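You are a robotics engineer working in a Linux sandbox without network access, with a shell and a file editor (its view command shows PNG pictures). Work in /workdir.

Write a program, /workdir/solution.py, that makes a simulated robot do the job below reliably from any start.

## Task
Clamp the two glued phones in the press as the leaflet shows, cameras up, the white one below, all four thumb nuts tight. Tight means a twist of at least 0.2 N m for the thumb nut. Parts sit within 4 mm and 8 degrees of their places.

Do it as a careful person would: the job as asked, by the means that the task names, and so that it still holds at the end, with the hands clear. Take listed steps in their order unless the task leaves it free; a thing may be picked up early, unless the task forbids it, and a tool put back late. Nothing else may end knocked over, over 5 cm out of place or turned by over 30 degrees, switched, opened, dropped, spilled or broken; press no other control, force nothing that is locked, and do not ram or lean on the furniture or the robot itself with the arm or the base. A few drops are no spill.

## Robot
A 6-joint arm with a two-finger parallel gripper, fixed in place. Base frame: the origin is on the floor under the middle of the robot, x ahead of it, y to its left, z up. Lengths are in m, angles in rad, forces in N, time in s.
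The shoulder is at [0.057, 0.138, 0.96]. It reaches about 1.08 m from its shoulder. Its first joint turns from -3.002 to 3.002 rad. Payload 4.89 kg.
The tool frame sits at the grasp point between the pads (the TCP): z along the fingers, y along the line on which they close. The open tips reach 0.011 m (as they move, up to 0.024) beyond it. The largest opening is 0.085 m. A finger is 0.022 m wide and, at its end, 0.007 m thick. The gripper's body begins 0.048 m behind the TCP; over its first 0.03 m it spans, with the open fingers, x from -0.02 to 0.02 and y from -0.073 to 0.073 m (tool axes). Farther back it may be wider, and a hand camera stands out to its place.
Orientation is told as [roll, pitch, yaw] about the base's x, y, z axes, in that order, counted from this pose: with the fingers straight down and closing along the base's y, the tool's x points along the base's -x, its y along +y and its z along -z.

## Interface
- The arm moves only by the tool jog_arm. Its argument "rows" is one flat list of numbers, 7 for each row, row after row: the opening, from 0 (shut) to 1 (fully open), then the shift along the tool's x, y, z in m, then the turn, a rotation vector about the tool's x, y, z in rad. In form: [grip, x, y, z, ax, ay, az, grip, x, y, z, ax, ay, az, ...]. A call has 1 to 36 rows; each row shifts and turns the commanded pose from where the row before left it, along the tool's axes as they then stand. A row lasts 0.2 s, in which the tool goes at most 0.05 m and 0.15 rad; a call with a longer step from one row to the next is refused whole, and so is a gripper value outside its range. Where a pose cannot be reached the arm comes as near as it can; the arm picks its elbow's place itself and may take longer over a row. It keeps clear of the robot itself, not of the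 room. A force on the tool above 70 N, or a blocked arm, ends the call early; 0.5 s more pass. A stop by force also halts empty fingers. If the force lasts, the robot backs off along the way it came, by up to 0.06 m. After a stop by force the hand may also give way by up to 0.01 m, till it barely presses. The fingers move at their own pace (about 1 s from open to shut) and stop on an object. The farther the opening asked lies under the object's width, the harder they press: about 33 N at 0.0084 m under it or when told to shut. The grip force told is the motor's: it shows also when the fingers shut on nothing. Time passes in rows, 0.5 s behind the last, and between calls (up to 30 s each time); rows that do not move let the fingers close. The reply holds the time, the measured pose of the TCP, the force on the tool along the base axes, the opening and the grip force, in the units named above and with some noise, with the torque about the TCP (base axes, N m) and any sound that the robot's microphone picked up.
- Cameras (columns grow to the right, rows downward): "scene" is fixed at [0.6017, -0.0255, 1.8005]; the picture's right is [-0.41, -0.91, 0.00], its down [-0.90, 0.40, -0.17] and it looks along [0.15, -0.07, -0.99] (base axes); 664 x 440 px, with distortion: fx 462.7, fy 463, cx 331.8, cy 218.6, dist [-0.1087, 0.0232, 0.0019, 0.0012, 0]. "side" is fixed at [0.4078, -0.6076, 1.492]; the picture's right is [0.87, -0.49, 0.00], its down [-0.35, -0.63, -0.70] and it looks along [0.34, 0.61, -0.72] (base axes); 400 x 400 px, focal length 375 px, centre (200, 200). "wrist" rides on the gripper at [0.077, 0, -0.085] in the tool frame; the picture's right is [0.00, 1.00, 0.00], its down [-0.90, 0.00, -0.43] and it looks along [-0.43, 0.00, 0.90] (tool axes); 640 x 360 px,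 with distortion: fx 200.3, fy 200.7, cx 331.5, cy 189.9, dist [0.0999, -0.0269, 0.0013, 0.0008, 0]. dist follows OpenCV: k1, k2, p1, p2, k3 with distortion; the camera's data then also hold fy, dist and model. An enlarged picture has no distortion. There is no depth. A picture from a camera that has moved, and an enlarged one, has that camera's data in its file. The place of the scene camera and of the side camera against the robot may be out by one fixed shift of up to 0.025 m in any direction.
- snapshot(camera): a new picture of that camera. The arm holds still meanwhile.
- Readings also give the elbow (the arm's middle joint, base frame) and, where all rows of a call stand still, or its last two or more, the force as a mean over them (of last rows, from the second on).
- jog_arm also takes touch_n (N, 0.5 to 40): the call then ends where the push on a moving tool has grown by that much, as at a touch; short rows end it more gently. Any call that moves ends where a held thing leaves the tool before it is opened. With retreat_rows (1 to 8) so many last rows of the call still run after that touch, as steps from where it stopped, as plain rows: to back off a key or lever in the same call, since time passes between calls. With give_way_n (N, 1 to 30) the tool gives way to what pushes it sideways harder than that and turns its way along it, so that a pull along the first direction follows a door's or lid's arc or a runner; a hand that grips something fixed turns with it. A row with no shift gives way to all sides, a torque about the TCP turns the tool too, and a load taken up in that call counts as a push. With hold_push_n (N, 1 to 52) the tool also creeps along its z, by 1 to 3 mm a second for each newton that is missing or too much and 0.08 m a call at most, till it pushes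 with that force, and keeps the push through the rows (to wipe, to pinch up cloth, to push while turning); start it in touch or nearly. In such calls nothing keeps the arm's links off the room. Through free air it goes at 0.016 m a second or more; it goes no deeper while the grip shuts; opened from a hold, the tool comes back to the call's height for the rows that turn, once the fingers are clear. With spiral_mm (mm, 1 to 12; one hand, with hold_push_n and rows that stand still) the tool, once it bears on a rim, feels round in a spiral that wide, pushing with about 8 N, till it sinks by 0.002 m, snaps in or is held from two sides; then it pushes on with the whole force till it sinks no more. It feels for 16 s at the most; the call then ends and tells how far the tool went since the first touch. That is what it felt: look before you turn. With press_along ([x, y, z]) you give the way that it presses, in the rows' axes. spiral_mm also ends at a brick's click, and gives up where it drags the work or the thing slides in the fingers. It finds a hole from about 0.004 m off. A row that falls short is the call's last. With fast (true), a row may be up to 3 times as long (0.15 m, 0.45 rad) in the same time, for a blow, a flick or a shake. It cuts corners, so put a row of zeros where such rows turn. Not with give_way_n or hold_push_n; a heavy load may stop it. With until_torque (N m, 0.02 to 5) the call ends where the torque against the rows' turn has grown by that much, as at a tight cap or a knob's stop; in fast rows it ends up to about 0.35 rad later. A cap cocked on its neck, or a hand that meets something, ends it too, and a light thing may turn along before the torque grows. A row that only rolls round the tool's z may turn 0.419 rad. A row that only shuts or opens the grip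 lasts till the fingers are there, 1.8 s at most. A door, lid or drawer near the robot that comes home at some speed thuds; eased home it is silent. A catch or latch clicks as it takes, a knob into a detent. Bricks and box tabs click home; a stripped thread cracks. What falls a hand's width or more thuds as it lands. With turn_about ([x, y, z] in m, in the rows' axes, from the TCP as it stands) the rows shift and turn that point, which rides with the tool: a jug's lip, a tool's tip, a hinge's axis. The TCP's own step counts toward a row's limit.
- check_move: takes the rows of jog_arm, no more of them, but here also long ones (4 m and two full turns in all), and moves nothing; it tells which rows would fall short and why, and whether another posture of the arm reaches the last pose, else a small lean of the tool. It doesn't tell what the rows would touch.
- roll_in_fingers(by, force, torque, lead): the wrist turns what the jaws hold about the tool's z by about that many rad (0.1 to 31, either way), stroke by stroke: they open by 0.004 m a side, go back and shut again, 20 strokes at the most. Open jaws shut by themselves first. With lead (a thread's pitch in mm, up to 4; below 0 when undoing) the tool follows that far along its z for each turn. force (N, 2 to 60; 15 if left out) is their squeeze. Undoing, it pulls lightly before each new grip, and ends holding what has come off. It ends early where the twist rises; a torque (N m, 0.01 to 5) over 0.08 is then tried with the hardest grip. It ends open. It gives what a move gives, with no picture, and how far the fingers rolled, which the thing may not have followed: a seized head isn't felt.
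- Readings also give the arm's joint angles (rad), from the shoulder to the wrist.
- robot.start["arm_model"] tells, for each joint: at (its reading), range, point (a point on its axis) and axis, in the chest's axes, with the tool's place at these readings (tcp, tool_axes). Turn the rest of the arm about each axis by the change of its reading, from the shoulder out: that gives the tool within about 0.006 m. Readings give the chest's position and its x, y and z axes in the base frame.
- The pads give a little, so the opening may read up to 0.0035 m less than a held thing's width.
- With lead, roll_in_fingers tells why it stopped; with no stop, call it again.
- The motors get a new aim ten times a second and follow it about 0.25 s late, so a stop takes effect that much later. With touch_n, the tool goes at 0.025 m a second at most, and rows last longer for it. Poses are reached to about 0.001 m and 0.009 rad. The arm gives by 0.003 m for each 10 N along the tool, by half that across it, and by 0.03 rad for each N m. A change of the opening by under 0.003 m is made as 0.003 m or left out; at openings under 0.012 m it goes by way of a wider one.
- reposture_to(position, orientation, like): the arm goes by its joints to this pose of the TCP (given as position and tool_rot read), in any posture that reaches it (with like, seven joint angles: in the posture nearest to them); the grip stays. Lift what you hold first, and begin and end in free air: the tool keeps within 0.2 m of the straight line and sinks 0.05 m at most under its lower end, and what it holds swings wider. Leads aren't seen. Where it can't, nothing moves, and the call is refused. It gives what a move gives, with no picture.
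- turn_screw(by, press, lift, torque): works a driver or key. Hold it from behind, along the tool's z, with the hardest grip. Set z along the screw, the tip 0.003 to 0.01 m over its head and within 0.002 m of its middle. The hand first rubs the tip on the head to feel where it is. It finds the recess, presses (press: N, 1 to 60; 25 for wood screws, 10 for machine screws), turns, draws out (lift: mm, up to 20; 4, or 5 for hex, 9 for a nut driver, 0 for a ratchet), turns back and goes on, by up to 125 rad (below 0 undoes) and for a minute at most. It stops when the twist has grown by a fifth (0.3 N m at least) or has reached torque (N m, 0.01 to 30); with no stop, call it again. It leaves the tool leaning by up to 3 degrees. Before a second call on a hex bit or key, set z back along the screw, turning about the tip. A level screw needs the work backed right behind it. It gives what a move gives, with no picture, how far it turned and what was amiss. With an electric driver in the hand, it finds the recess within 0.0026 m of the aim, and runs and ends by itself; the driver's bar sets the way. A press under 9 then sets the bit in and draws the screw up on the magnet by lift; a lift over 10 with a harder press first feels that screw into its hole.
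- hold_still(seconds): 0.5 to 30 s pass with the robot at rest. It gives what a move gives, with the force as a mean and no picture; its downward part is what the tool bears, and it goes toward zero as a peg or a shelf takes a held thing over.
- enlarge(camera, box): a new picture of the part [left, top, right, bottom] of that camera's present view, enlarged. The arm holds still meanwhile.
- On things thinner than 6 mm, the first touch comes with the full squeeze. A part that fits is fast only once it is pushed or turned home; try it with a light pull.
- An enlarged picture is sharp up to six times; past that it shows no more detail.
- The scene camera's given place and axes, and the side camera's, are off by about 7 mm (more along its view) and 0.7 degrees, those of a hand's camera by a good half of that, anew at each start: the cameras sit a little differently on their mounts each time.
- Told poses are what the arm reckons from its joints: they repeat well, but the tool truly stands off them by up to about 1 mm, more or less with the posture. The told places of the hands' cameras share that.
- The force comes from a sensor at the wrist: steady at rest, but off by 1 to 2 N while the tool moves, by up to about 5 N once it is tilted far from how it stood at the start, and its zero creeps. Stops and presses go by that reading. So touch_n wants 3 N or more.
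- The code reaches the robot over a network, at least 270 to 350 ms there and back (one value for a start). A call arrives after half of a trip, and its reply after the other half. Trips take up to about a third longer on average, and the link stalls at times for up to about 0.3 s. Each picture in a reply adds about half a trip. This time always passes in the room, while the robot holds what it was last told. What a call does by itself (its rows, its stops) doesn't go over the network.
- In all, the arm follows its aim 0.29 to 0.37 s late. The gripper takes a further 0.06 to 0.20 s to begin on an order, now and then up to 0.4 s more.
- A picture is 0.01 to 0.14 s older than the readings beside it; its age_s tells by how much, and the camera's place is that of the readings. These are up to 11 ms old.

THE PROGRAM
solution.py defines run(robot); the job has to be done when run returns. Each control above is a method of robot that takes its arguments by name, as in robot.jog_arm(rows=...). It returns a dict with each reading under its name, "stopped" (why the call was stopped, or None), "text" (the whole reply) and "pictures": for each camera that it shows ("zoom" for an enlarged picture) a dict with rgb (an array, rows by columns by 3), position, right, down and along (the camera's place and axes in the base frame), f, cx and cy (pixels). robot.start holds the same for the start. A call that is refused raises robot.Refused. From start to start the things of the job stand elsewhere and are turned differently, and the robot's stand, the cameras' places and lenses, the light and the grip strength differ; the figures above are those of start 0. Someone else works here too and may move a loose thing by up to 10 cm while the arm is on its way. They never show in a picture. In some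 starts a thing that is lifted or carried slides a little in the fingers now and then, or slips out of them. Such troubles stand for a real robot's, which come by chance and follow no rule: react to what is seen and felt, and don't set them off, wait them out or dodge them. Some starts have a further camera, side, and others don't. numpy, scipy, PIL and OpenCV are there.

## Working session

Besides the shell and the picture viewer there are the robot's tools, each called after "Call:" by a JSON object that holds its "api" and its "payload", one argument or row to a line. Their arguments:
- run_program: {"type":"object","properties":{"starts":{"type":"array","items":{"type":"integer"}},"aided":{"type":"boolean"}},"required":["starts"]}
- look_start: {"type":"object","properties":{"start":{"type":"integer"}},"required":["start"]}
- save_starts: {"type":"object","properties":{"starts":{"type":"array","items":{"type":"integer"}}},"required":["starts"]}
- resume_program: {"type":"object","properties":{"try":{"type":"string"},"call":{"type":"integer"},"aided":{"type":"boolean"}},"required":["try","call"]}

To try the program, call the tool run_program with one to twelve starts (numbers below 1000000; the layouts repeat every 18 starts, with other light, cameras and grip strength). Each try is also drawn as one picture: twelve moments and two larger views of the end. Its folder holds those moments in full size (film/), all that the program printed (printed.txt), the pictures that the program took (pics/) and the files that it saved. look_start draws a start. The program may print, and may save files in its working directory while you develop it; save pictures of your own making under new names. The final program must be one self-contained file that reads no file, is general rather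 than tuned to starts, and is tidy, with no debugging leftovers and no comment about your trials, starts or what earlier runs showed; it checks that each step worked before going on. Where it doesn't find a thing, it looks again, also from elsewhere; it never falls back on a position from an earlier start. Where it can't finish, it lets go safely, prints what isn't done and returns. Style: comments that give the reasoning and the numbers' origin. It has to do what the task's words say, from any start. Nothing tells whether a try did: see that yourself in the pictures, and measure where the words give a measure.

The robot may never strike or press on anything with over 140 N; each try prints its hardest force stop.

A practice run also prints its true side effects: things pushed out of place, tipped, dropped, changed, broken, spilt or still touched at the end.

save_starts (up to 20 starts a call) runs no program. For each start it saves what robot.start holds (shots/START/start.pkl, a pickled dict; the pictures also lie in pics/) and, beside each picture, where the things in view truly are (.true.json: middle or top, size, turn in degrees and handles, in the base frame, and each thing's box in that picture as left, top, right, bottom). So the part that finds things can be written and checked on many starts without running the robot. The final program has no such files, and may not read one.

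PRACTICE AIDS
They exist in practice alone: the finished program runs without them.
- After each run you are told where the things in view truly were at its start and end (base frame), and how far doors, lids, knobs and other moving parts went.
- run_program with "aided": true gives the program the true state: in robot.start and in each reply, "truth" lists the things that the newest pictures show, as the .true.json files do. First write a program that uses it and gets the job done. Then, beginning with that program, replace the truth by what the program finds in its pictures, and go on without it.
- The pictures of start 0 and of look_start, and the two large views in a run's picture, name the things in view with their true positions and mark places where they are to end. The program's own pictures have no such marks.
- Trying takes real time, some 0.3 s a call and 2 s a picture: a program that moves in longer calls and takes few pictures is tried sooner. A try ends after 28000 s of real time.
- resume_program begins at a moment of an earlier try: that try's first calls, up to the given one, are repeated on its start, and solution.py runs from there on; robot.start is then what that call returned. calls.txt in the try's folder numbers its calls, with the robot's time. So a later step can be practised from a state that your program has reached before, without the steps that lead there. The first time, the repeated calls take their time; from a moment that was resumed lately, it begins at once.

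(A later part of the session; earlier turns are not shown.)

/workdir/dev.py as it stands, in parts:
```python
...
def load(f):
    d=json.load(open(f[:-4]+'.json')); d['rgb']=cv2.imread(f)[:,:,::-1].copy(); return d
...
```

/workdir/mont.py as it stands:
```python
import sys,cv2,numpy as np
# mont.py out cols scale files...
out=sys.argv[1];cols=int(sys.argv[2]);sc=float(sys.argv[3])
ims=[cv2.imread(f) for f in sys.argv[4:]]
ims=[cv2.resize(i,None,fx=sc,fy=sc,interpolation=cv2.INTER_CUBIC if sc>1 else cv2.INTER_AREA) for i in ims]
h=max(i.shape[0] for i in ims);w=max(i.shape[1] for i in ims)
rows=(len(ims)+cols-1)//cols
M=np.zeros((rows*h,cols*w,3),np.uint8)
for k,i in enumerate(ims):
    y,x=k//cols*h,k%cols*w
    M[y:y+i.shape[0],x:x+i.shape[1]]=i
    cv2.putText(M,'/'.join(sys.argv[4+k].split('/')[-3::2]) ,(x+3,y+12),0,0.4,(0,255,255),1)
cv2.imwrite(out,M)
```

View /workdir/v/a.png

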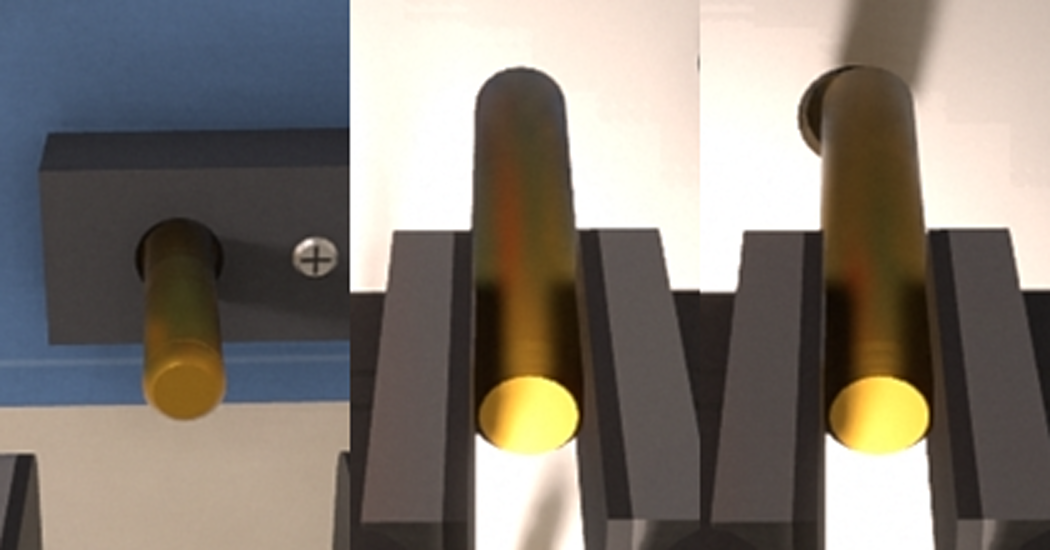

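```bash
cd /workdir && ls && cat parts/10_geometry.py && cat parts/20_vision.py
```

```text
dev.py
dev0.py
fit0.py
mont.py
motion.py
mount0.npy
parts
pics
runs
shots
solution.py
start0
t1.py
t2.py
t3.py
t4.py
t4b.py
t5.py
v
x0.npy
"""Clamp two glued phones in the glue press, step by step as its leaflet shows.

Order: two stop pins, pad, white phone, pad, green phone, pad, press plate, four
buffer sleeves, four thumb nuts.

The scene camera gives a rough map of the bench. The hand camera, calibrated on the
press base, measures each part before it is gripped and again in the fingers, and the
hand is then placed so that the part, not the tool, meets its seat.

Units are m, rad, N and s. A pose is a 4 x 4 matrix in the robot's base frame. A part's
own frame has its origin in the middle of its underside, x along its length and z up.
"""
import cv2
import numpy as np
from scipy.ndimage import map_coordinates
from scipy.spatial.transform import Rotation

MM = 1e-3
DEG = np.pi / 180

# The press, measured in calibrated pictures. Its x points to the right as seen from the
# robot, its y to the leaflet; heights count from the bench top.
BASE_SIZE = (180 * MM, 100 * MM, 18 * MM)
PIN_HOLES = ((-70 * MM, 0.0), (70 * MM, 0.0))
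PIN_SEAT = 6 * MM
PIN_TOP = 58 * MM                    # of a pin that stands in its rack
RACK_SIZE = (80 * MM, 28 * MM, 22 * MM)
STUDS = tuple((48 * MM * i, 33.5 * MM * j) for i, j in ((1, 1), (-1, -1), (-1, 1), (1, -1)))
STUD_RADIUS = 4 * MM
STUD_TOP = 94 * MM
THREAD_PITCH = 1.25 * MM             # M8
PLATE_THICKNESS = 6 * MM


class Trouble(Exception):
    """A step that could not be done, in words for the final report."""


# ---------------------------------------------------------------- geometry

def turn(vector):
    return Rotation.from_rotvec(vector).as_matrix()


def pose(position=(0, 0, 0), axes=None):
    frame = np.eye(4)
    frame[:3, 3] = position
    if axes is not None:
        frame[:3, :3] = axes
    return frame


def flat(x, y, z, yaw=0.0):
    return pose((x, y, z), turn([0, 0, yaw]))


def shifted(frame, by):
    return pose(frame[:3, 3] + by, frame[:3, :3])


def inverse(frame):
    return pose(-frame[:3, :3].T @ frame[:3, 3], frame[:3, :3].T)


def apply(frame, points):
    return np.asarray(points) @ frame[:3, :3].T + frame[:3, 3]


def nudge(six):
    """The pose change for a shift and a rotation vector."""
    return pose(six[:3], turn(six[3:]))


def yaw_of(frame):
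    return np.arctan2(frame[1, 0], frame[0, 0])


def lean_of(frame):
    """The angle between a part's z and the vertical."""
    return np.arccos(np.clip(frame[2, 2], -1, 1))


def wrap(angle):
    return (angle + np.pi) % (2 * np.pi) - np.pi


def apart(a, b):
    """The level distance between two poses."""
    return float(np.hypot(*(a[:2, 3] - b[:2, 3])))


def ring(radius, z, half=(0.0, 0.0), centre=(0.0, 0.0)):
    """Points round a circle or, with half sizes, round a rectangle with such corners."""
    angle = (np.arange(48) + 0.5) * np.pi / 24
    way = np.c_[np.cos(angle), np.sin(angle)]
    xy = radius * way + np.sign(way) * np.maximum(np.array(half) - radius, 0) + centre
    return np.c_[xy, np.full(len(xy), z)]


class Kind:
    """A kind of part: a convex body, the sharp rims on its top, and how it is gripped."""

    def __init__(self, name, size, body, rims=(), width=None, tip_height=2 * MM):
        self.name = name
        self.size = np.array(size)
        self.body = np.vstack(body)
        self.rims = rims
        self.round = size[0] == size[1]
        self.width = width or size[1]    # between the fingers
        self.tip_height = tip_height     # of the finger tips over the part's underside


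def slab(radius, height, bevel):
    half = np.array([64 * MM, 28.5 * MM])
    return [ring(radius - inset, z, half - inset)
            for z, inset in ((0, bevel), (bevel, 0), (height - bevel, 0), (height, bevel))]


def drum(radius, low, high, bevel):
    return [ring(radius - inset, z)
            for z, inset in ((low, bevel), (low + bevel, 0), (high - bevel, 0), (high, bevel))]


BASE = Kind("press base", BASE_SIZE, [ring(0, BASE_SIZE[2], np.array(BASE_SIZE[:2]) / 2)])
PAD = Kind("silicone pad", (128 * MM, 57 * MM, 8 * MM), slab(8 * MM, 8 * MM, 0.5 * MM),
           tip_height=1.2 * MM)
WHITE, GREEN = (Kind(f"{colour} phone", (128 * MM, 57 * MM, 10 * MM),
                     slab(8 * MM, 10 * MM, 1 * MM), tip_height=1.5 * MM)
                for colour in ("white", "green"))
PLATE = Kind("press plate", (132 * MM, 90 * MM, 32 * MM),
             [ring(0, z, (66 * MM, 45 * MM)) for z in (0, PLATE_THICKNESS)],
             width=24 * MM, tip_height=11 * MM)
PIN = Kind("stop pin", (10 * MM, 10 * MM, 54 * MM), drum(5 * MM, 0, 54 * MM, 1 * MM),
           [ring(4 * MM, 54 * MM)], tip_height=36 * MM)
SLEEVE = Kind("buffer sleeve", (18 * MM, 18 * MM, 14 * MM), drum(9 * MM, 0, 14 * MM, 0.4 * MM),
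              [ring(4.6 * MM, 14 * MM)], tip_height=2.5 * MM)
NUT = Kind("thumb nut", (27 * MM, 27 * MM, 15 * MM), drum(13.2 * MM, 5 * MM, 15 * MM, 0.2 * MM),
           [ring(4.4 * MM, 15 * MM)], tip_height=3 * MM)
PHONE_LENS = np.array([-45 * MM, 16 * MM, 10 * MM])    # far left corner in the leaflet


# ---------------------------------------------------------------- pictures

class View:
    """A picture with its camera. `mount` corrects the camera's told pose."""

    def __init__(self, picture, mount):
        self.rgb = np.asarray(picture["rgb"], np.float32)
        self.soft = cv2.GaussianBlur(self.rgb, (0, 0), 0.8)
        axes = np.array([picture["right"], picture["down"], picture["along"]], float).T
        self.told = pose(picture["position"], Rotation.from_matrix(axes).as_matrix())
        self.camera = self.told @ mount
        self.focal = np.array([picture["f"], picture.get("fy", picture["f"])], float)
        # The told centre counts from the picture's corner, arrays from a pixel's middle.
        self.centre = np.array([picture["cx"], picture["cy"]], float) - 0.5
        self.dist = picture.get("dist")
        self.clear = np.ones(self.rgb.shape[:2], np.uint8)

    def project(self, points, camera=None):
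        camera = self.camera if camera is None else camera
        local = (np.asarray(points) - camera[:3, 3]) @ camera[:3, :3]
        xy = local[..., :2] / np.maximum(local[..., 2:], 1 * MM)
        if self.dist is not None:
            k1, k2, p1, p2, k3 = self.dist
            x, y = xy[..., 0], xy[..., 1]
            r2 = x * x + y * y
            held = np.minimum(r2, 3.5)   # the polynomial folds back beyond the picture
            gain = 1 + held * (k1 + held * (k2 + held * k3))
            xy = np.stack([x * gain + 2 * p1 * x * y + p2 * (r2 + 2 * x * x),
                           y * gain + 2 * p2 * x * y + p1 * (r2 + 2 * y * y)], -1)
        return xy * self.focal + self.centre

    def scale(self, point):
        """Pixels per metre at a point."""
        return self.focal[0] / max((point - self.camera[:3, 3]) @ self.camera[:3, 2], 0.02)

    def hide(self, corners):
        """Mark what lies behind a convex body as unseen."""
        outline = cv2.convexHull(np.clip(self.project(corners), -2e4, 2e4).astype(np.int32))
        cv2.fillConvexPoly(self.clear, outline, 0)

    def sees(self, uv):
        height, width = self.clear.shape
        u, v = np.rint(uv[..., 0]).astype(int), np.rint(uv[..., 1]).astype(int)
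        inside = (u > 1) & (u < width - 2) & (v > 1) & (v < height - 2)
        return inside & (self.clear[np.clip(v, 0, height - 1), np.clip(u, 0, width - 1)] > 0)

    def sample(self, uv):
        return np.stack([map_coordinates(self.soft[..., c], [uv[..., 1], uv[..., 0]], order=1,
                                         mode="nearest") for c in range(3)], -1)

    def colour(self, frame, points):
        """The median colour at those of a part's points that are in view, or None."""
        uv = self.project(apply(frame, points))
        uv = uv[self.sees(uv)]
        return np.median(self.sample(uv), 0) if len(uv) > len(points) / 4 else None


def contour(view, kind, frame, count=160):
    """Points (part frame) on the edges that the view should show, with their normals."""
    uv = view.project(apply(frame, kind.body)).astype(np.float32)
    loops = [(kind.body[cv2.convexHull(uv, returnPoints=False)[:, 0]], count)]
    if frame[:3, 2] @ (view.camera[:3, 3] - frame[:3, 3]) > 0.03:
        loops += [(rim, count // 3) for rim in kind.rims]
    points, normals = [], []
    for loop, number in loops:
        loop = np.vstack([loop, loop[:1]])
        step = np.diff(view.project(apply(frame, loop)), axis=0)
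        length = np.linalg.norm(step, axis=1) + 1e-9
        run = np.r_[0, np.cumsum(length)]
        at = (np.arange(number) + 0.5) / number * run[-1]
        i = np.searchsorted(run, at) - 1
        points.append(loop[i] + (loop[i + 1] - loop[i]) * ((at - run[i]) / length[i])[:, None])
        normals.append(np.c_[step[i, 1], -step[i, 0]] / length[i, None])
    return np.vstack(points), np.vstack(normals)


def find_edges(view, uv, normals, reach):
    """The colour step on each normal within `reach` pixels: its place and if it is there."""
    steps = np.linspace(-reach, reach, 2 * int(min(max(2 * reach, 6), 24)) + 1)
    across = normals[:, None] * steps[None, :, None] + uv[:, None]
    ahead = view.sample(across + 0.6 * normals[:, None])
    behind = view.sample(across - 0.6 * normals[:, None])
    slope = np.linalg.norm(ahead - behind, axis=2)
    peak = (slope[:, 1:-1] >= slope[:, :-2]) & (slope[:, 1:-1] >= slope[:, 2:])
    # Of two steps of like strength the nearer is meant.
    best = np.argmax(peak * slope[:, 1:-1] * (1 - 0.6 * (steps[1:-1] / reach) ** 2), 1) + 1
    row = np.arange(len(uv))
    low, top, high = (slope[row, best + k] for k in (-1, 0, 1))
    offset = steps[best] + (steps[1] - steps[0]) * np.clip(
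        0.5 * (low - high) / np.minimum(low - 2 * top + high, -1e-6), -1, 1)
    # Grain alone gives steps of about 2 levels, more in bright places.
    level = ahead[row, best].mean(1)
    found = peak[row, best - 1] & (top > 3.5 + 0.025 * level) & view.sees(uv)
    return uv + normals * offset[:, None], found


def solve(misses, spread, start, width):
    """Robust least squares for misses(x) (in m), x being held near 0 by its `spread`."""
    free = np.flatnonzero(spread)
    x = np.array(start, float)
    for _ in range(4):
        miss = misses(x)
        slopes = np.stack([(misses(x + 1e-5 * np.eye(len(x))[i]) - miss) / 1e-5 for i in free], 1)
        # Neighbouring edge points share their errors: each counts as good to 1 mm only.
        weight = 1 / (1 + (miss / width) ** 2) / MM ** 2
        hold = 1 / spread[free] ** 2
        x[free] -= np.linalg.solve(slopes.T @ (slopes * weight[:, None]) + np.diag(hold),
                                   slopes.T @ (weight * miss) + hold * x[free])
    return x


def best_guess(view, kind, frame, pivot, guesses, grain):
    """Of many changes to a part's pose, the one that lays its edges on the picture's."""
    shrink = min(1.0, 1.5 / (view.scale(frame[:3, 3]) * grain))
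    small = cv2.resize(view.rgb, None, fx=shrink, fy=shrink, interpolation=cv2.INTER_AREA)
    small = cv2.GaussianBlur(np.log(small + 25), (0, 0), 0.8)
    down, right = np.gradient(small, axis=(0, 1))
    points, normals = contour(view, kind, frame, 90)
    moved = np.einsum("gij,pj->gpi", turn(guesses[:, 3:]), points - pivot)
    uv = view.project(apply(frame, moved + (guesses[:, None, :3] + pivot)))
    seen = view.sees(uv)
    u, v = (np.clip(np.rint((uv[..., i] + 0.5) * shrink - 0.5), 0, small.shape[1 - i] - 1)
            .astype(int) for i in (0, 1))
    slope = np.linalg.norm(right[v, u] * normals[:, :1] + down[v, u] * normals[:, 1:], axis=2)
    score = (seen * slope / (slope + 0.12)).sum(1) / np.maximum(seen.sum(1), 0.5 * len(points))
    span = np.maximum(np.abs(guesses).max(0), 1e-9)
    return guesses[np.argmax(score * (1 - 0.08 * np.linalg.norm(guesses / span, axis=1)))]


def grid(**ranges):
    """All pose changes within the given (lowest, highest, step) of x, y, z, pitch and yaw."""
    axes = [np.arange(ranges[name][0], ranges[name][1] + 1e-9, ranges[name][2])
            if name in ranges else [0.0] for name in ("x", "y", "z", "roll", "pitch", "yaw")]
    return np.stack(np.meshgrid(*axes), -1).reshape(-1, 6)


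def fit(view, kind, frame, spread, guesses=None, pivot=(0, 0, 0), grain=1 * MM):
    """Lay a part's edges on the picture's. Gives its pose and the share of edges that fit.

    `spread` tells how far each of x, y, z, roll, pitch and yaw may be off (0: known).
    """
    pivot, spread = np.array(pivot, float), np.array(spread, float)
    scale = view.scale(frame[:3, 3])
    fine = max(0.35 * MM, 0.7 / scale)

    def placed(x):
        return frame @ pose(pivot) @ nudge(x) @ pose(-pivot)

    x = np.zeros(6) if guesses is None else best_guess(view, kind, frame, pivot, guesses, grain)
    for reach in (2.5 * grain, 1.5 * grain, 2.5 * fine, 2 * fine):
        reach = max(reach, 2 * fine)
        points, normals = contour(view, kind, placed(x))
        uv = view.project(apply(placed(x), points))
        seen = view.sees(uv)
        edges, found = find_edges(view, uv, normals, reach * scale)
        if found.sum() < 20:
            return frame, 0.0

        def misses(y):
            off = view.project(apply(placed(y), points[found])) - edges[found]
            return (off * normals[found]).sum(1) / scale

        x = solve(misses, spread, x, reach / 4)
    return placed(x), float((np.abs(misses(x)) < fine).sum() / max(seen.sum(), 0.45 * len(seen)))
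```

```bash
cd /workdir && cat dev.py && cat motion.py && cat t3.py && cat solution.py | head -150
```

```text
import glob,json,cv2,numpy as np
src=''.join(open(f).read() for f in sorted(glob.glob('/workdir/parts/*.py')))
exec(compile(src,'solution','exec'))
def load(f):
    d=json.load(open(f[:-4]+'.json')); d['rgb']=cv2.imread(f)[:,:,::-1].copy(); return d
def draw(view,items,sc=1):
    im=cv2.resize(view.rgb[:,:,::-1].astype(np.uint8),None,fx=sc,fy=sc,interpolation=cv2.INTER_CUBIC)
    c=cv2.resize(view.clear,None,fx=sc,fy=sc,interpolation=cv2.INTER_NEAREST)
    im[c==0,1]=np.minimum(im[c==0,1].astype(int)+40,255)
    for kind,fr,txt in items:
        P,N=contour(view,kind,fr);uv=(view.project(apply(fr,P))+.5)*sc-.5
        for u in uv: cv2.circle(im,(int(round(u[0])),int(round(u[1]))),1 if sc>1 else 0,(255,0,255),-1)
        if txt: cv2.putText(im,txt,tuple(int(a) for a in np.clip(uv.mean(0),10,2000)),0,.45,(0,255,255),1)
    return im
def tile(ims,cols):
    h=max(i.shape[0] for i in ims);w=max(i.shape[1] for i in ims)
    M=np.zeros(((len(ims)+cols-1)//cols*h,cols*w,3),np.uint8)
    for k,i in enumerate(ims): M[k//cols*h:k//cols*h+i.shape[0],k%cols*w:k%cols*w+i.shape[1]]=i
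    return M
import numpy as np, cv2, time
from scipy.spatial.transform import Rotation as Rot
DOWN=np.diag([-1.,1,-1])
def rotv(v): return Rot.from_rotvec(v).as_matrix()
def hand(yaw,tilt=0.): return rotv([0,0,yaw])@DOWN@rotv([0,tilt,0])
def tip(w): return 0.011+np.sqrt(.0575**2-(w/2-.0057)**2)-.044
class Arm:
    def __init__(s,robot):
        s.robot=robot; s.now=robot.start; s.w=0.085; s.sync(); s.yaw=s.now['tool_rot'][2]; s.tilt=0
    def sync(s):
        s.p=np.array(s.now['position']); s.R=Rot.from_euler('xyz',s.now['tool_rot']).as_matrix()@DOWN
    def show(s,t=''):
        r=s.now; print(t,r['time_s'],r['position'],r['tool_rot'],'cmd',np.round(s.p,4),'F',r.get('mean force',r['contact_force']),r['moment'],r['gripper_width'],r['gripper_force'],r['stopped'])
    def send(s,poses,**kw):
        rows=[]
        for p,R in poses:
            rows+=[s.w/0.085,*(s.R.T@(p-s.p)),*Rot.from_matrix(s.R.T@R).as_rotvec()]; s.p,s.R=p,R
        for i in range(0,len(rows),252):
            s.now=s.robot.jog_arm(rows=[float(x) for x in rows[i:i+252]],**kw)
            if s.now['stopped']: s.sync(); break
        return s.now
    def go(s,p,yaw=None,tilt=0,step=.04,**kw):
        p=np.array(p,float); yaw=s.yaw if yaw is None else yaw
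        d=np.linalg.norm(p-s.p)
        n=int(max(1,np.ceil(d/step),np.ceil((abs(yaw-s.yaw)+abs(tilt-s.tilt))/.13)))
        f=list(np.arange(1,n+1)/n)
        if d/n>.008: f.insert(-1,1-.004/d)
        poses=[(s.p+(p-s.p)*k,hand(s.yaw+(yaw-s.yaw)*k,s.tilt+(tilt-s.tilt)*k)) for k in f]
        s.yaw,s.tilt=yaw,tilt
        return s.send(poses,**kw)
    def grip(s,w):
        s.w=w; return s.send([(s.p,s.R)])
from dev import *
import pickle,time
import fit0
from scipy.optimize import least_squares
# hand-eye with known base size and z by touch
D=[load(f) for f in sorted(glob.glob('runs/004_start0/pics/*zoom.png'))[:10]+sorted(glob.glob('runs/003_start0/pics/*zoom.png'))[:7]]
x0=np.load('x0.npy')
for sel in (range(17),[0,1,3,4,12,13,14,15],[1,4,13],[0,4,13,15]):
  x=np.r_[0,0,0,0,x0[8:]]; B0=flat(x0[0],x0[1],.7477-.018,x0[3]);V=[View(D[i],np.eye(4)) for i in sel]
  for reach in (4,2,1.5):
    E=[]
    for v in V:
        v.camera=v.told@nudge(x[4:]);B=B0@flat(*x[:4]);P,N=contour(v,BASE,B,240);e,ok=find_edges(v,v.project(apply(B,P)),N,reach);E.append((v,P[ok],N[ok],e[ok]))
    ms=lambda x:np.concatenate([((v.project(apply(B0@flat(*x[:4]),P),v.told@nudge(x[4:]))-e)*N).sum(1)/v.scale(B0[:3,3]) for v,P,N,e in E])
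    x=solve(ms,np.array([.01,.01,0,.1,.005,.005,.005,.01,.01,.01]),x,.0003)
  print(np.round(x*1000,2),np.round((B0@flat(*x[:4]))[:3,3],4),np.median(abs(ms(x)))*1000)
  if len(sel)==8: mount=nudge(x[4:])
np.save('mount0.npy',mount)
s=pickle.load(open('shots/0/start.pkl','rb'));w=s['pictures']['wrist']
tool=pose(s['position'],Rotation.from_euler('xyz',s['tool_rot']).as_matrix()@np.diag([-1.,1,-1]))
print(np.round(inverse(tool)@View(w,np.eye(4)).told,4))
cam=pose((.077,0,-.085),turn([0,-np.arcsin(.431),0])@np.array([[0,-1,0],[1,0,0],[0,0,1.]]));print(np.round(cam,3))
def tip(w): return 0.011+np.sqrt(.0575**2-(w/2-.0057)**2)-.044
ims=[]
for n,k,th in (('022',PIN,.038),('042',PIN,.038),('061',PAD,.0015),('083',WHITE,.0015),('103',PAD,.0015),('123',GREEN,.0015),('141',PAD,.0015),('161',PLATE,.012),('178',SLEEVE,.003),('195',NUT,.003)):
    v=View(load(f'runs/005_start0/pics/{n}_zoom.png'),mount);T=v.told@inverse(cam)
    F=T@pose((0,0,tip(k.width)+th),np.diag([-1.,1,-1]));t=time.time()
    g=grid(x=(-.012,.012,.001),z=(-.012,.003,.0015),pitch=(-.5,.5,.05))
    G,q=fit(v,k,F,[.01,.001,.005,.01,.2,0 if k.round else .03],g,pivot=(0,0,th+.004))
    d=inverse(F)@G;print(n,k.name,np.round(d[:3,3]*1000,2),np.round(Rotation.from_matrix(d[:3,:3]).as_rotvec()/DEG,2),round(q,2),round(time.time()-t,2))
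    if n not in('042','103','141'):ims.append(draw(v,[(k,G,'')]))
cv2.imwrite('v/a.png',tile(ims,3))
import numpy as np, cv2, time
from scipy.spatial.transform import Rotation as Rot
DOWN=np.diag([-1.,1,-1])
def rotv(v): return Rot.from_rotvec(v).as_matrix()
def hand(yaw,tilt=0.): return rotv([0,0,yaw])@DOWN@rotv([0,tilt,0])
def tip(w): return 0.011+np.sqrt(.0575**2-(w/2-.0057)**2)-.044
class Arm:
    def __init__(s,robot):
        s.robot=robot; s.now=robot.start; s.w=0.085; s.sync(); s.yaw=s.now['tool_rot'][2]; s.tilt=0
    def sync(s):
        s.p=np.array(s.now['position']); s.R=Rot.from_euler('xyz',s.now['tool_rot']).as_matrix()@DOWN
    def show(s,t=''):
        r=s.now; print(t,r['time_s'],r['position'],r['tool_rot'],'cmd',np.round(s.p,4),'F',r.get('mean force',r['contact_force']),r['moment'],r['gripper_width'],r['gripper_force'],r['stopped'])
    def send(s,poses,**kw):
        rows=[]
        for p,R in poses:
            rows+=[s.w/0.085,*(s.R.T@(p-s.p)),*Rot.from_matrix(s.R.T@R).as_rotvec()]; s.p,s.R=p,R
        for i in range(0,len(rows),252):
            s.now=s.robot.jog_arm(rows=[float(x) for x in rows[i:i+252]],**kw)
            if s.now['stopped']: s.sync(); break
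        return s.now
    def go(s,p,yaw=None,tilt=0,step=.04,**kw):
        p=np.array(p,float); yaw=s.yaw if yaw is None else yaw
        d=np.linalg.norm(p-s.p)
        n=int(max(1,np.ceil(d/step),np.ceil((abs(yaw-s.yaw)+abs(tilt-s.tilt))/.13)))
        f=list(np.arange(1,n+1)/n)
        if d/n>.008: f.insert(-1,1-.004/d)
        poses=[(s.p+(p-s.p)*k,hand(s.yaw+(yaw-s.yaw)*k,s.tilt+(tilt-s.tilt)*k)) for k in f]
        s.yaw,s.tilt=yaw,tilt
        return s.send(poses,**kw)
    def grip(s,w):
        s.w=w; return s.send([(s.p,s.R)])
def run(robot):
    a=Arm(robot); a.w=0
    def nut():
        r=robot.snapshot(camera='wrist')
        t=r.get('truth') or robot.hold_still(seconds=.5)['truth']
        return [(x['yaw'],x['centre'][2]) for x in t if ('nut' in x['name'] and x['centre'][2]>.8) or 'plate' in x['name']]
    print(nut())
    for T in (.12,.2,.25,.3,.3,.35,.4,.5,.6,.8,1.0):
        r=robot.roll_in_fingers(by=2,force=30,torque=T,lead=1.25)
        print(T,r['time_s'],r['fingers rolled'],r['strokes'],r['stopped'],r['gripper_width'],r['position'],nut(),[k for k in r if 'sound' in k or 'hear' in k], 'crack' in r['text'])
```

View /workdir/start0/pics/000_scene.png

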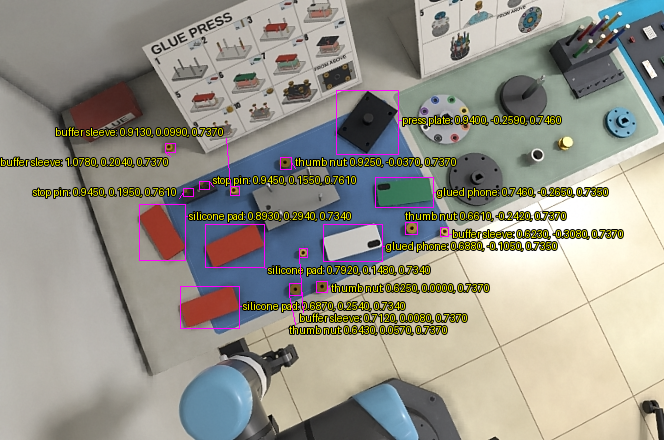

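```bash
cd /workdir && ls runs runs/002_start0/pics runs/005_start0 shots/0 shots/0/pics && cat shots/0/pics/*scene.true.json | head -c 5000 && python3 -c "
import pickle
s=pickle.load(open('shots/0/start.pkl','rb'))
print(s.keys()); print(s['text'][:3000]); print(s['arm_model'])
"; nproc
```

```text
runs:
002_start0
003_start0
004_start0
005_start0
006_start0
007_start0
008_start0

runs/002_start0/pics:
000_scene.json
000_scene.png
000_side.json
000_side.png
000_wrist.json
000_wrist.png
001_zoom.json
001_zoom.png
002_zoom.json
002_zoom.png
003_zoom.json
003_zoom.png
004_zoom.json
004_zoom.png
005_zoom.json
005_zoom.png
006_zoom.json
006_zoom.png
007_zoom.json
007_zoom.png
008_zoom.json
008_zoom.png
009_zoom.json
009_zoom.png
010_zoom.json
010_zoom.png
011_zoom.json
011_zoom.png

runs/005_start0:
calls.txt
film
film.png
pics
printed.txt
solution.py

shots/0:
pics
start.pkl

shots/0/pics:
000_scene.json
000_scene.png
000_scene.true.json
000_side.json
000_side.png
000_side.true.json
000_wrist.json
000_wrist.png
000_wrist.true.json
{"time_s": 0.0, "things": [{"name": "silicone pad", "centre": [0.687, 0.254, 0.734], "size": [0.128, 0.057, 0.008], "yaw": 86.0, "tilt": 0, "foot_top_z": [0.73, 0.738], "box": [180, 286, 239, 328]}, {"name": "glued phone", "centre": [0.688, -0.105, 0.735], "size": [0.128, 0.057, 0.01], "yaw": 82.0, "tilt": 0, "foot_top_z": [0.73, 0.74], "box": [323, 224, 382, 261]}, {"name": "silicone pad", "centre": [0.792, 0.148, 0.734], "size": [0.128, 0.057, 0.008], "yaw": -90.0, "tilt": 0, "foot_top_z": [0.73, 0.738], "box": [205, 224, 264, 267]}, {"name": "glued phone", "centre": [0.746, -0.265, 0.735], "size": [0.128, 0.057, 0.01], "yaw": -107.0, "tilt": 0, "foot_top_z": [0.73, 0.74], "box": [375, 177, 433, 207]}, {"name": "silicone pad", "centre": [0.893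, 0.294, 0.734], "size": [0.128, 0.057, 0.008], "yaw": 10.0, "tilt": 0, "foot_top_z": [0.73, 0.738], "box": [139, 204, 185, 260]}, {"name": "press plate", "centre": [0.94, -0.259, 0.746], "size": [0.132, 0.09, 0.032], "yaw": -59.0, "tilt": 0, "foot_top_z": [0.73, 0.762], "box": [336, 90, 398, 154]}, {"name": "stop pin", "centre": [0.945, 0.195, 0.761], "size": [0.01, 0.01, 0.054], "yaw": -90.0, "tilt": 0, "foot_top_z": [0.734, 0.788], "box": [183, 188, 193, 196]}, {"name": "stop pin", "centre": [0.945, 0.155, 0.761], "size": [0.01, 0.01, 0.054], "yaw": -90.0, "tilt": 0, "foot_top_z": [0.734, 0.788], "box": [199, 181, 209, 189]}, {"name": "buffer sleeve", "centre": [1.078, 0.204, 0.737], "size": [0.018, 0.018, 0.014], "yaw": 178.0, "tilt": 0, "foot_top_z": [0.73, 0.744], "box": [165, 143, 175, 152]}, {"name": "buffer sleeve", "centre": [0.623, -0.308, 0.737], "size": [0.018, 0.018, 0.014], "yaw": -13.0, "tilt": 0, "foot_top_z": [0.73, 0.744], "box": [440, 227, 448, 236]}, {"name": "buffer sleeve", "centre": [0.913, 0.099, 0.737], "size": [0.018, 0.018, 0.014], "yaw": -9.0, "tilt": 0, "foot_top_z": [0.73, 0.744], "box": [230, 186, 239, 195]}, {"name": "buffer sleeve", "centre": [0.712, 0.008, 0.737], "size": [0.018, 0.018, 0.014], "yaw": -59.0, "tilt": 0, "foot_top_z": [0.73, 0.744], "box": [299, 248, 307, 257]}, {"name": "thumb nut", "centre": [0.643, 0.057, 0.737], "size": [0.027, 0.027, 0.015], "yaw": -98.0, "tilt": 0, "foot_top_z": [0.73, 0.745], "box": [289, 283, 301, 295]}, {"name": "thumb nut", "centre": [0.625, 0.0, 0.737], "size": [0.027, 0.027, 0.015], "yaw": 107.0, "tilt": 0, "foot_top_z": [0.73, 0.745], "box": [316, 281, 327, 292]}, {"name": "thumb nut", "centre": [0.925, -0.037, 0.737], "size": [0.027, 0.027, 0.015], "yaw": 130.0, "tilt": 0, "foot_top_z": [0.73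, 0.745], "box": [280, 157, 291, 169]}, {"name": "thumb nut", "centre": [0.661, -0.242, 0.737], "size": [0.027, 0.027, 0.015], "yaw": -171.0, "tilt": 0, "foot_top_z": [0.73, 0.745], "box": [405, 222, 417, 234]}]}dict_keys(['stopped', 'text', 'time_s', 'position', 'tool_rot', 'contact_force', 'moment', 'gripper_width', 'gripper_force', 'joint angles', 'elbow', 'chest position', 'chest axes', 'pictures', 'arm_model'])
time_s: 0.0
position: [0.5412, 0.1467, 1.0081]
tool_rot: [0.002, 0.0, 0.002]
contact_force: [0.0, 0.0, 0.0]
moment: [0.0, 0.0, 0.0]
gripper_width: 0.0853
gripper_force: 0.0
joint angles: [0.024, 0.038, 0.0, 1.883, 1.922, 1.569, 0.024]
elbow: [0.076, 0.007, 1.3849]
chest position: [-0.0, 0.0001, 0.9599]
chest axes: [[1.0, 0.0004, 0.0], [-0.0004, 1.0, 0.0], [0.0, 0.0, 1.0]]
{'at': [0.02478, 0.03875, 0.0, 1.88234, 1.92108, 1.56835, 0.02391], 'range': [[-2.96706, 2.96706], [-1.65806, 1.95477], [0.0, 0.0], [0.03491, 2.86234], [-1.15192, 4.76475], [-2.96706, 2.96706], [-3.05433, 3.05433]], 'point': [[0.06, 0.0, 0.0], [0.0566, 0.138, 0.0], [0.0566, 0.138, 0.0], [0.0763, 0.0074, 0.4247], [0.4444, 0.0165, 0.2901], [0.4412, 0.1435, 0.2901], [0.5412, 0.1462, 0.1901]], 'axis': [[0.0, 0.0, 1.0], [-0.0247, 0.9997, 0.0], [0.0, 0.0, 0.0], [-0.0247, 0.9997, 0.0], [0.0247, -0.9997, 0.0], [-0.9997, -0.0247, 0.0001], [-0.0002, 0.0025, -1.0]], 'slides': [False, False, False, False, False, False, False], 'tcp': [0.5411, 0.1465, 0.0481], 'tool_axes': [[-1.0, -0.0009, 0.0002], [-0.0009, 1.0, 0.0025], [-0.0002, 0.0025, -1.0]]}
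2
```

```bash
cd /workdir && python3 mont.py v/a.png 3 0.9 $(for i in 0 1 2 3 4 5 6 7 8; do echo shots/$i/pics/000_scene.png; done) && python3 mont.py v/b.png 3 0.9 $(for i in 9 10 11 12 13 14 15 16 17; do echo shots/$i/pics/000_scene.png; done); for f in runs/002_start0/pics/0{01,02,05,09}_zoom.json; do cat $f; echo; done; cat runs/002_start0/solution.py
```

```text
{"position": [0.6017, -0.0255, 1.8005], "right": [-0.407, -0.9134, 0.0], "down": [-0.9002, 0.4011, -0.1697], "along": [0.155, -0.0691, -0.9855], "f": 1193.4, "cx": 541.5, "cy": 591.9, "age_s": 0.113}
{"position": [0.6017, -0.0255, 1.8005], "right": [-0.407, -0.9134, 0.0], "down": [-0.9002, 0.4011, -0.1697], "along": [0.155, -0.0691, -0.9855], "f": 2313.5, "cx": 1015.7, "cy": 1091.7, "age_s": 0.081}
{"position": [0.6017, -0.0255, 1.8005], "right": [-0.407, -0.9134, 0.0], "down": [-0.9002, 0.4011, -0.1697], "along": [0.155, -0.0691, -0.9855], "f": 2447.0, "cx": 396.4, "cy": 964.6, "age_s": 0.082}
{"position": [0.6017, -0.0255, 1.8005], "right": [-0.407, -0.9134, 0.0], "down": [-0.9002, 0.4011, -0.1697], "along": [0.155, -0.0691, -0.9855], "f": 2540.3, "cx": 286.8, "cy": -7.8, "age_s": 0.093}
import pickle
def run(robot):
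    s=robot.start
    print({k:v for k,v in s.items() if k!='pictures'})
    for box in ([135,0,375,160],[140,10,260,90],[230,0,350,80],[160,70,280,150],[260,40,380,120],[240,150,360,240],[160,150,270,220],[320,80,420,160],[280,220,400,300]):
        r=robot.enlarge(camera='scene',box=box)
        print(r['text'])
        print({k:(v.shape if k=='rgb' else v) for k,v in r['pictures']['zoom'].items()})
    r=robot.enlarge(camera='side',box=[260,50,400,230])
    r=robot.enlarge(camera='side',box=[200,120,300,230])
```

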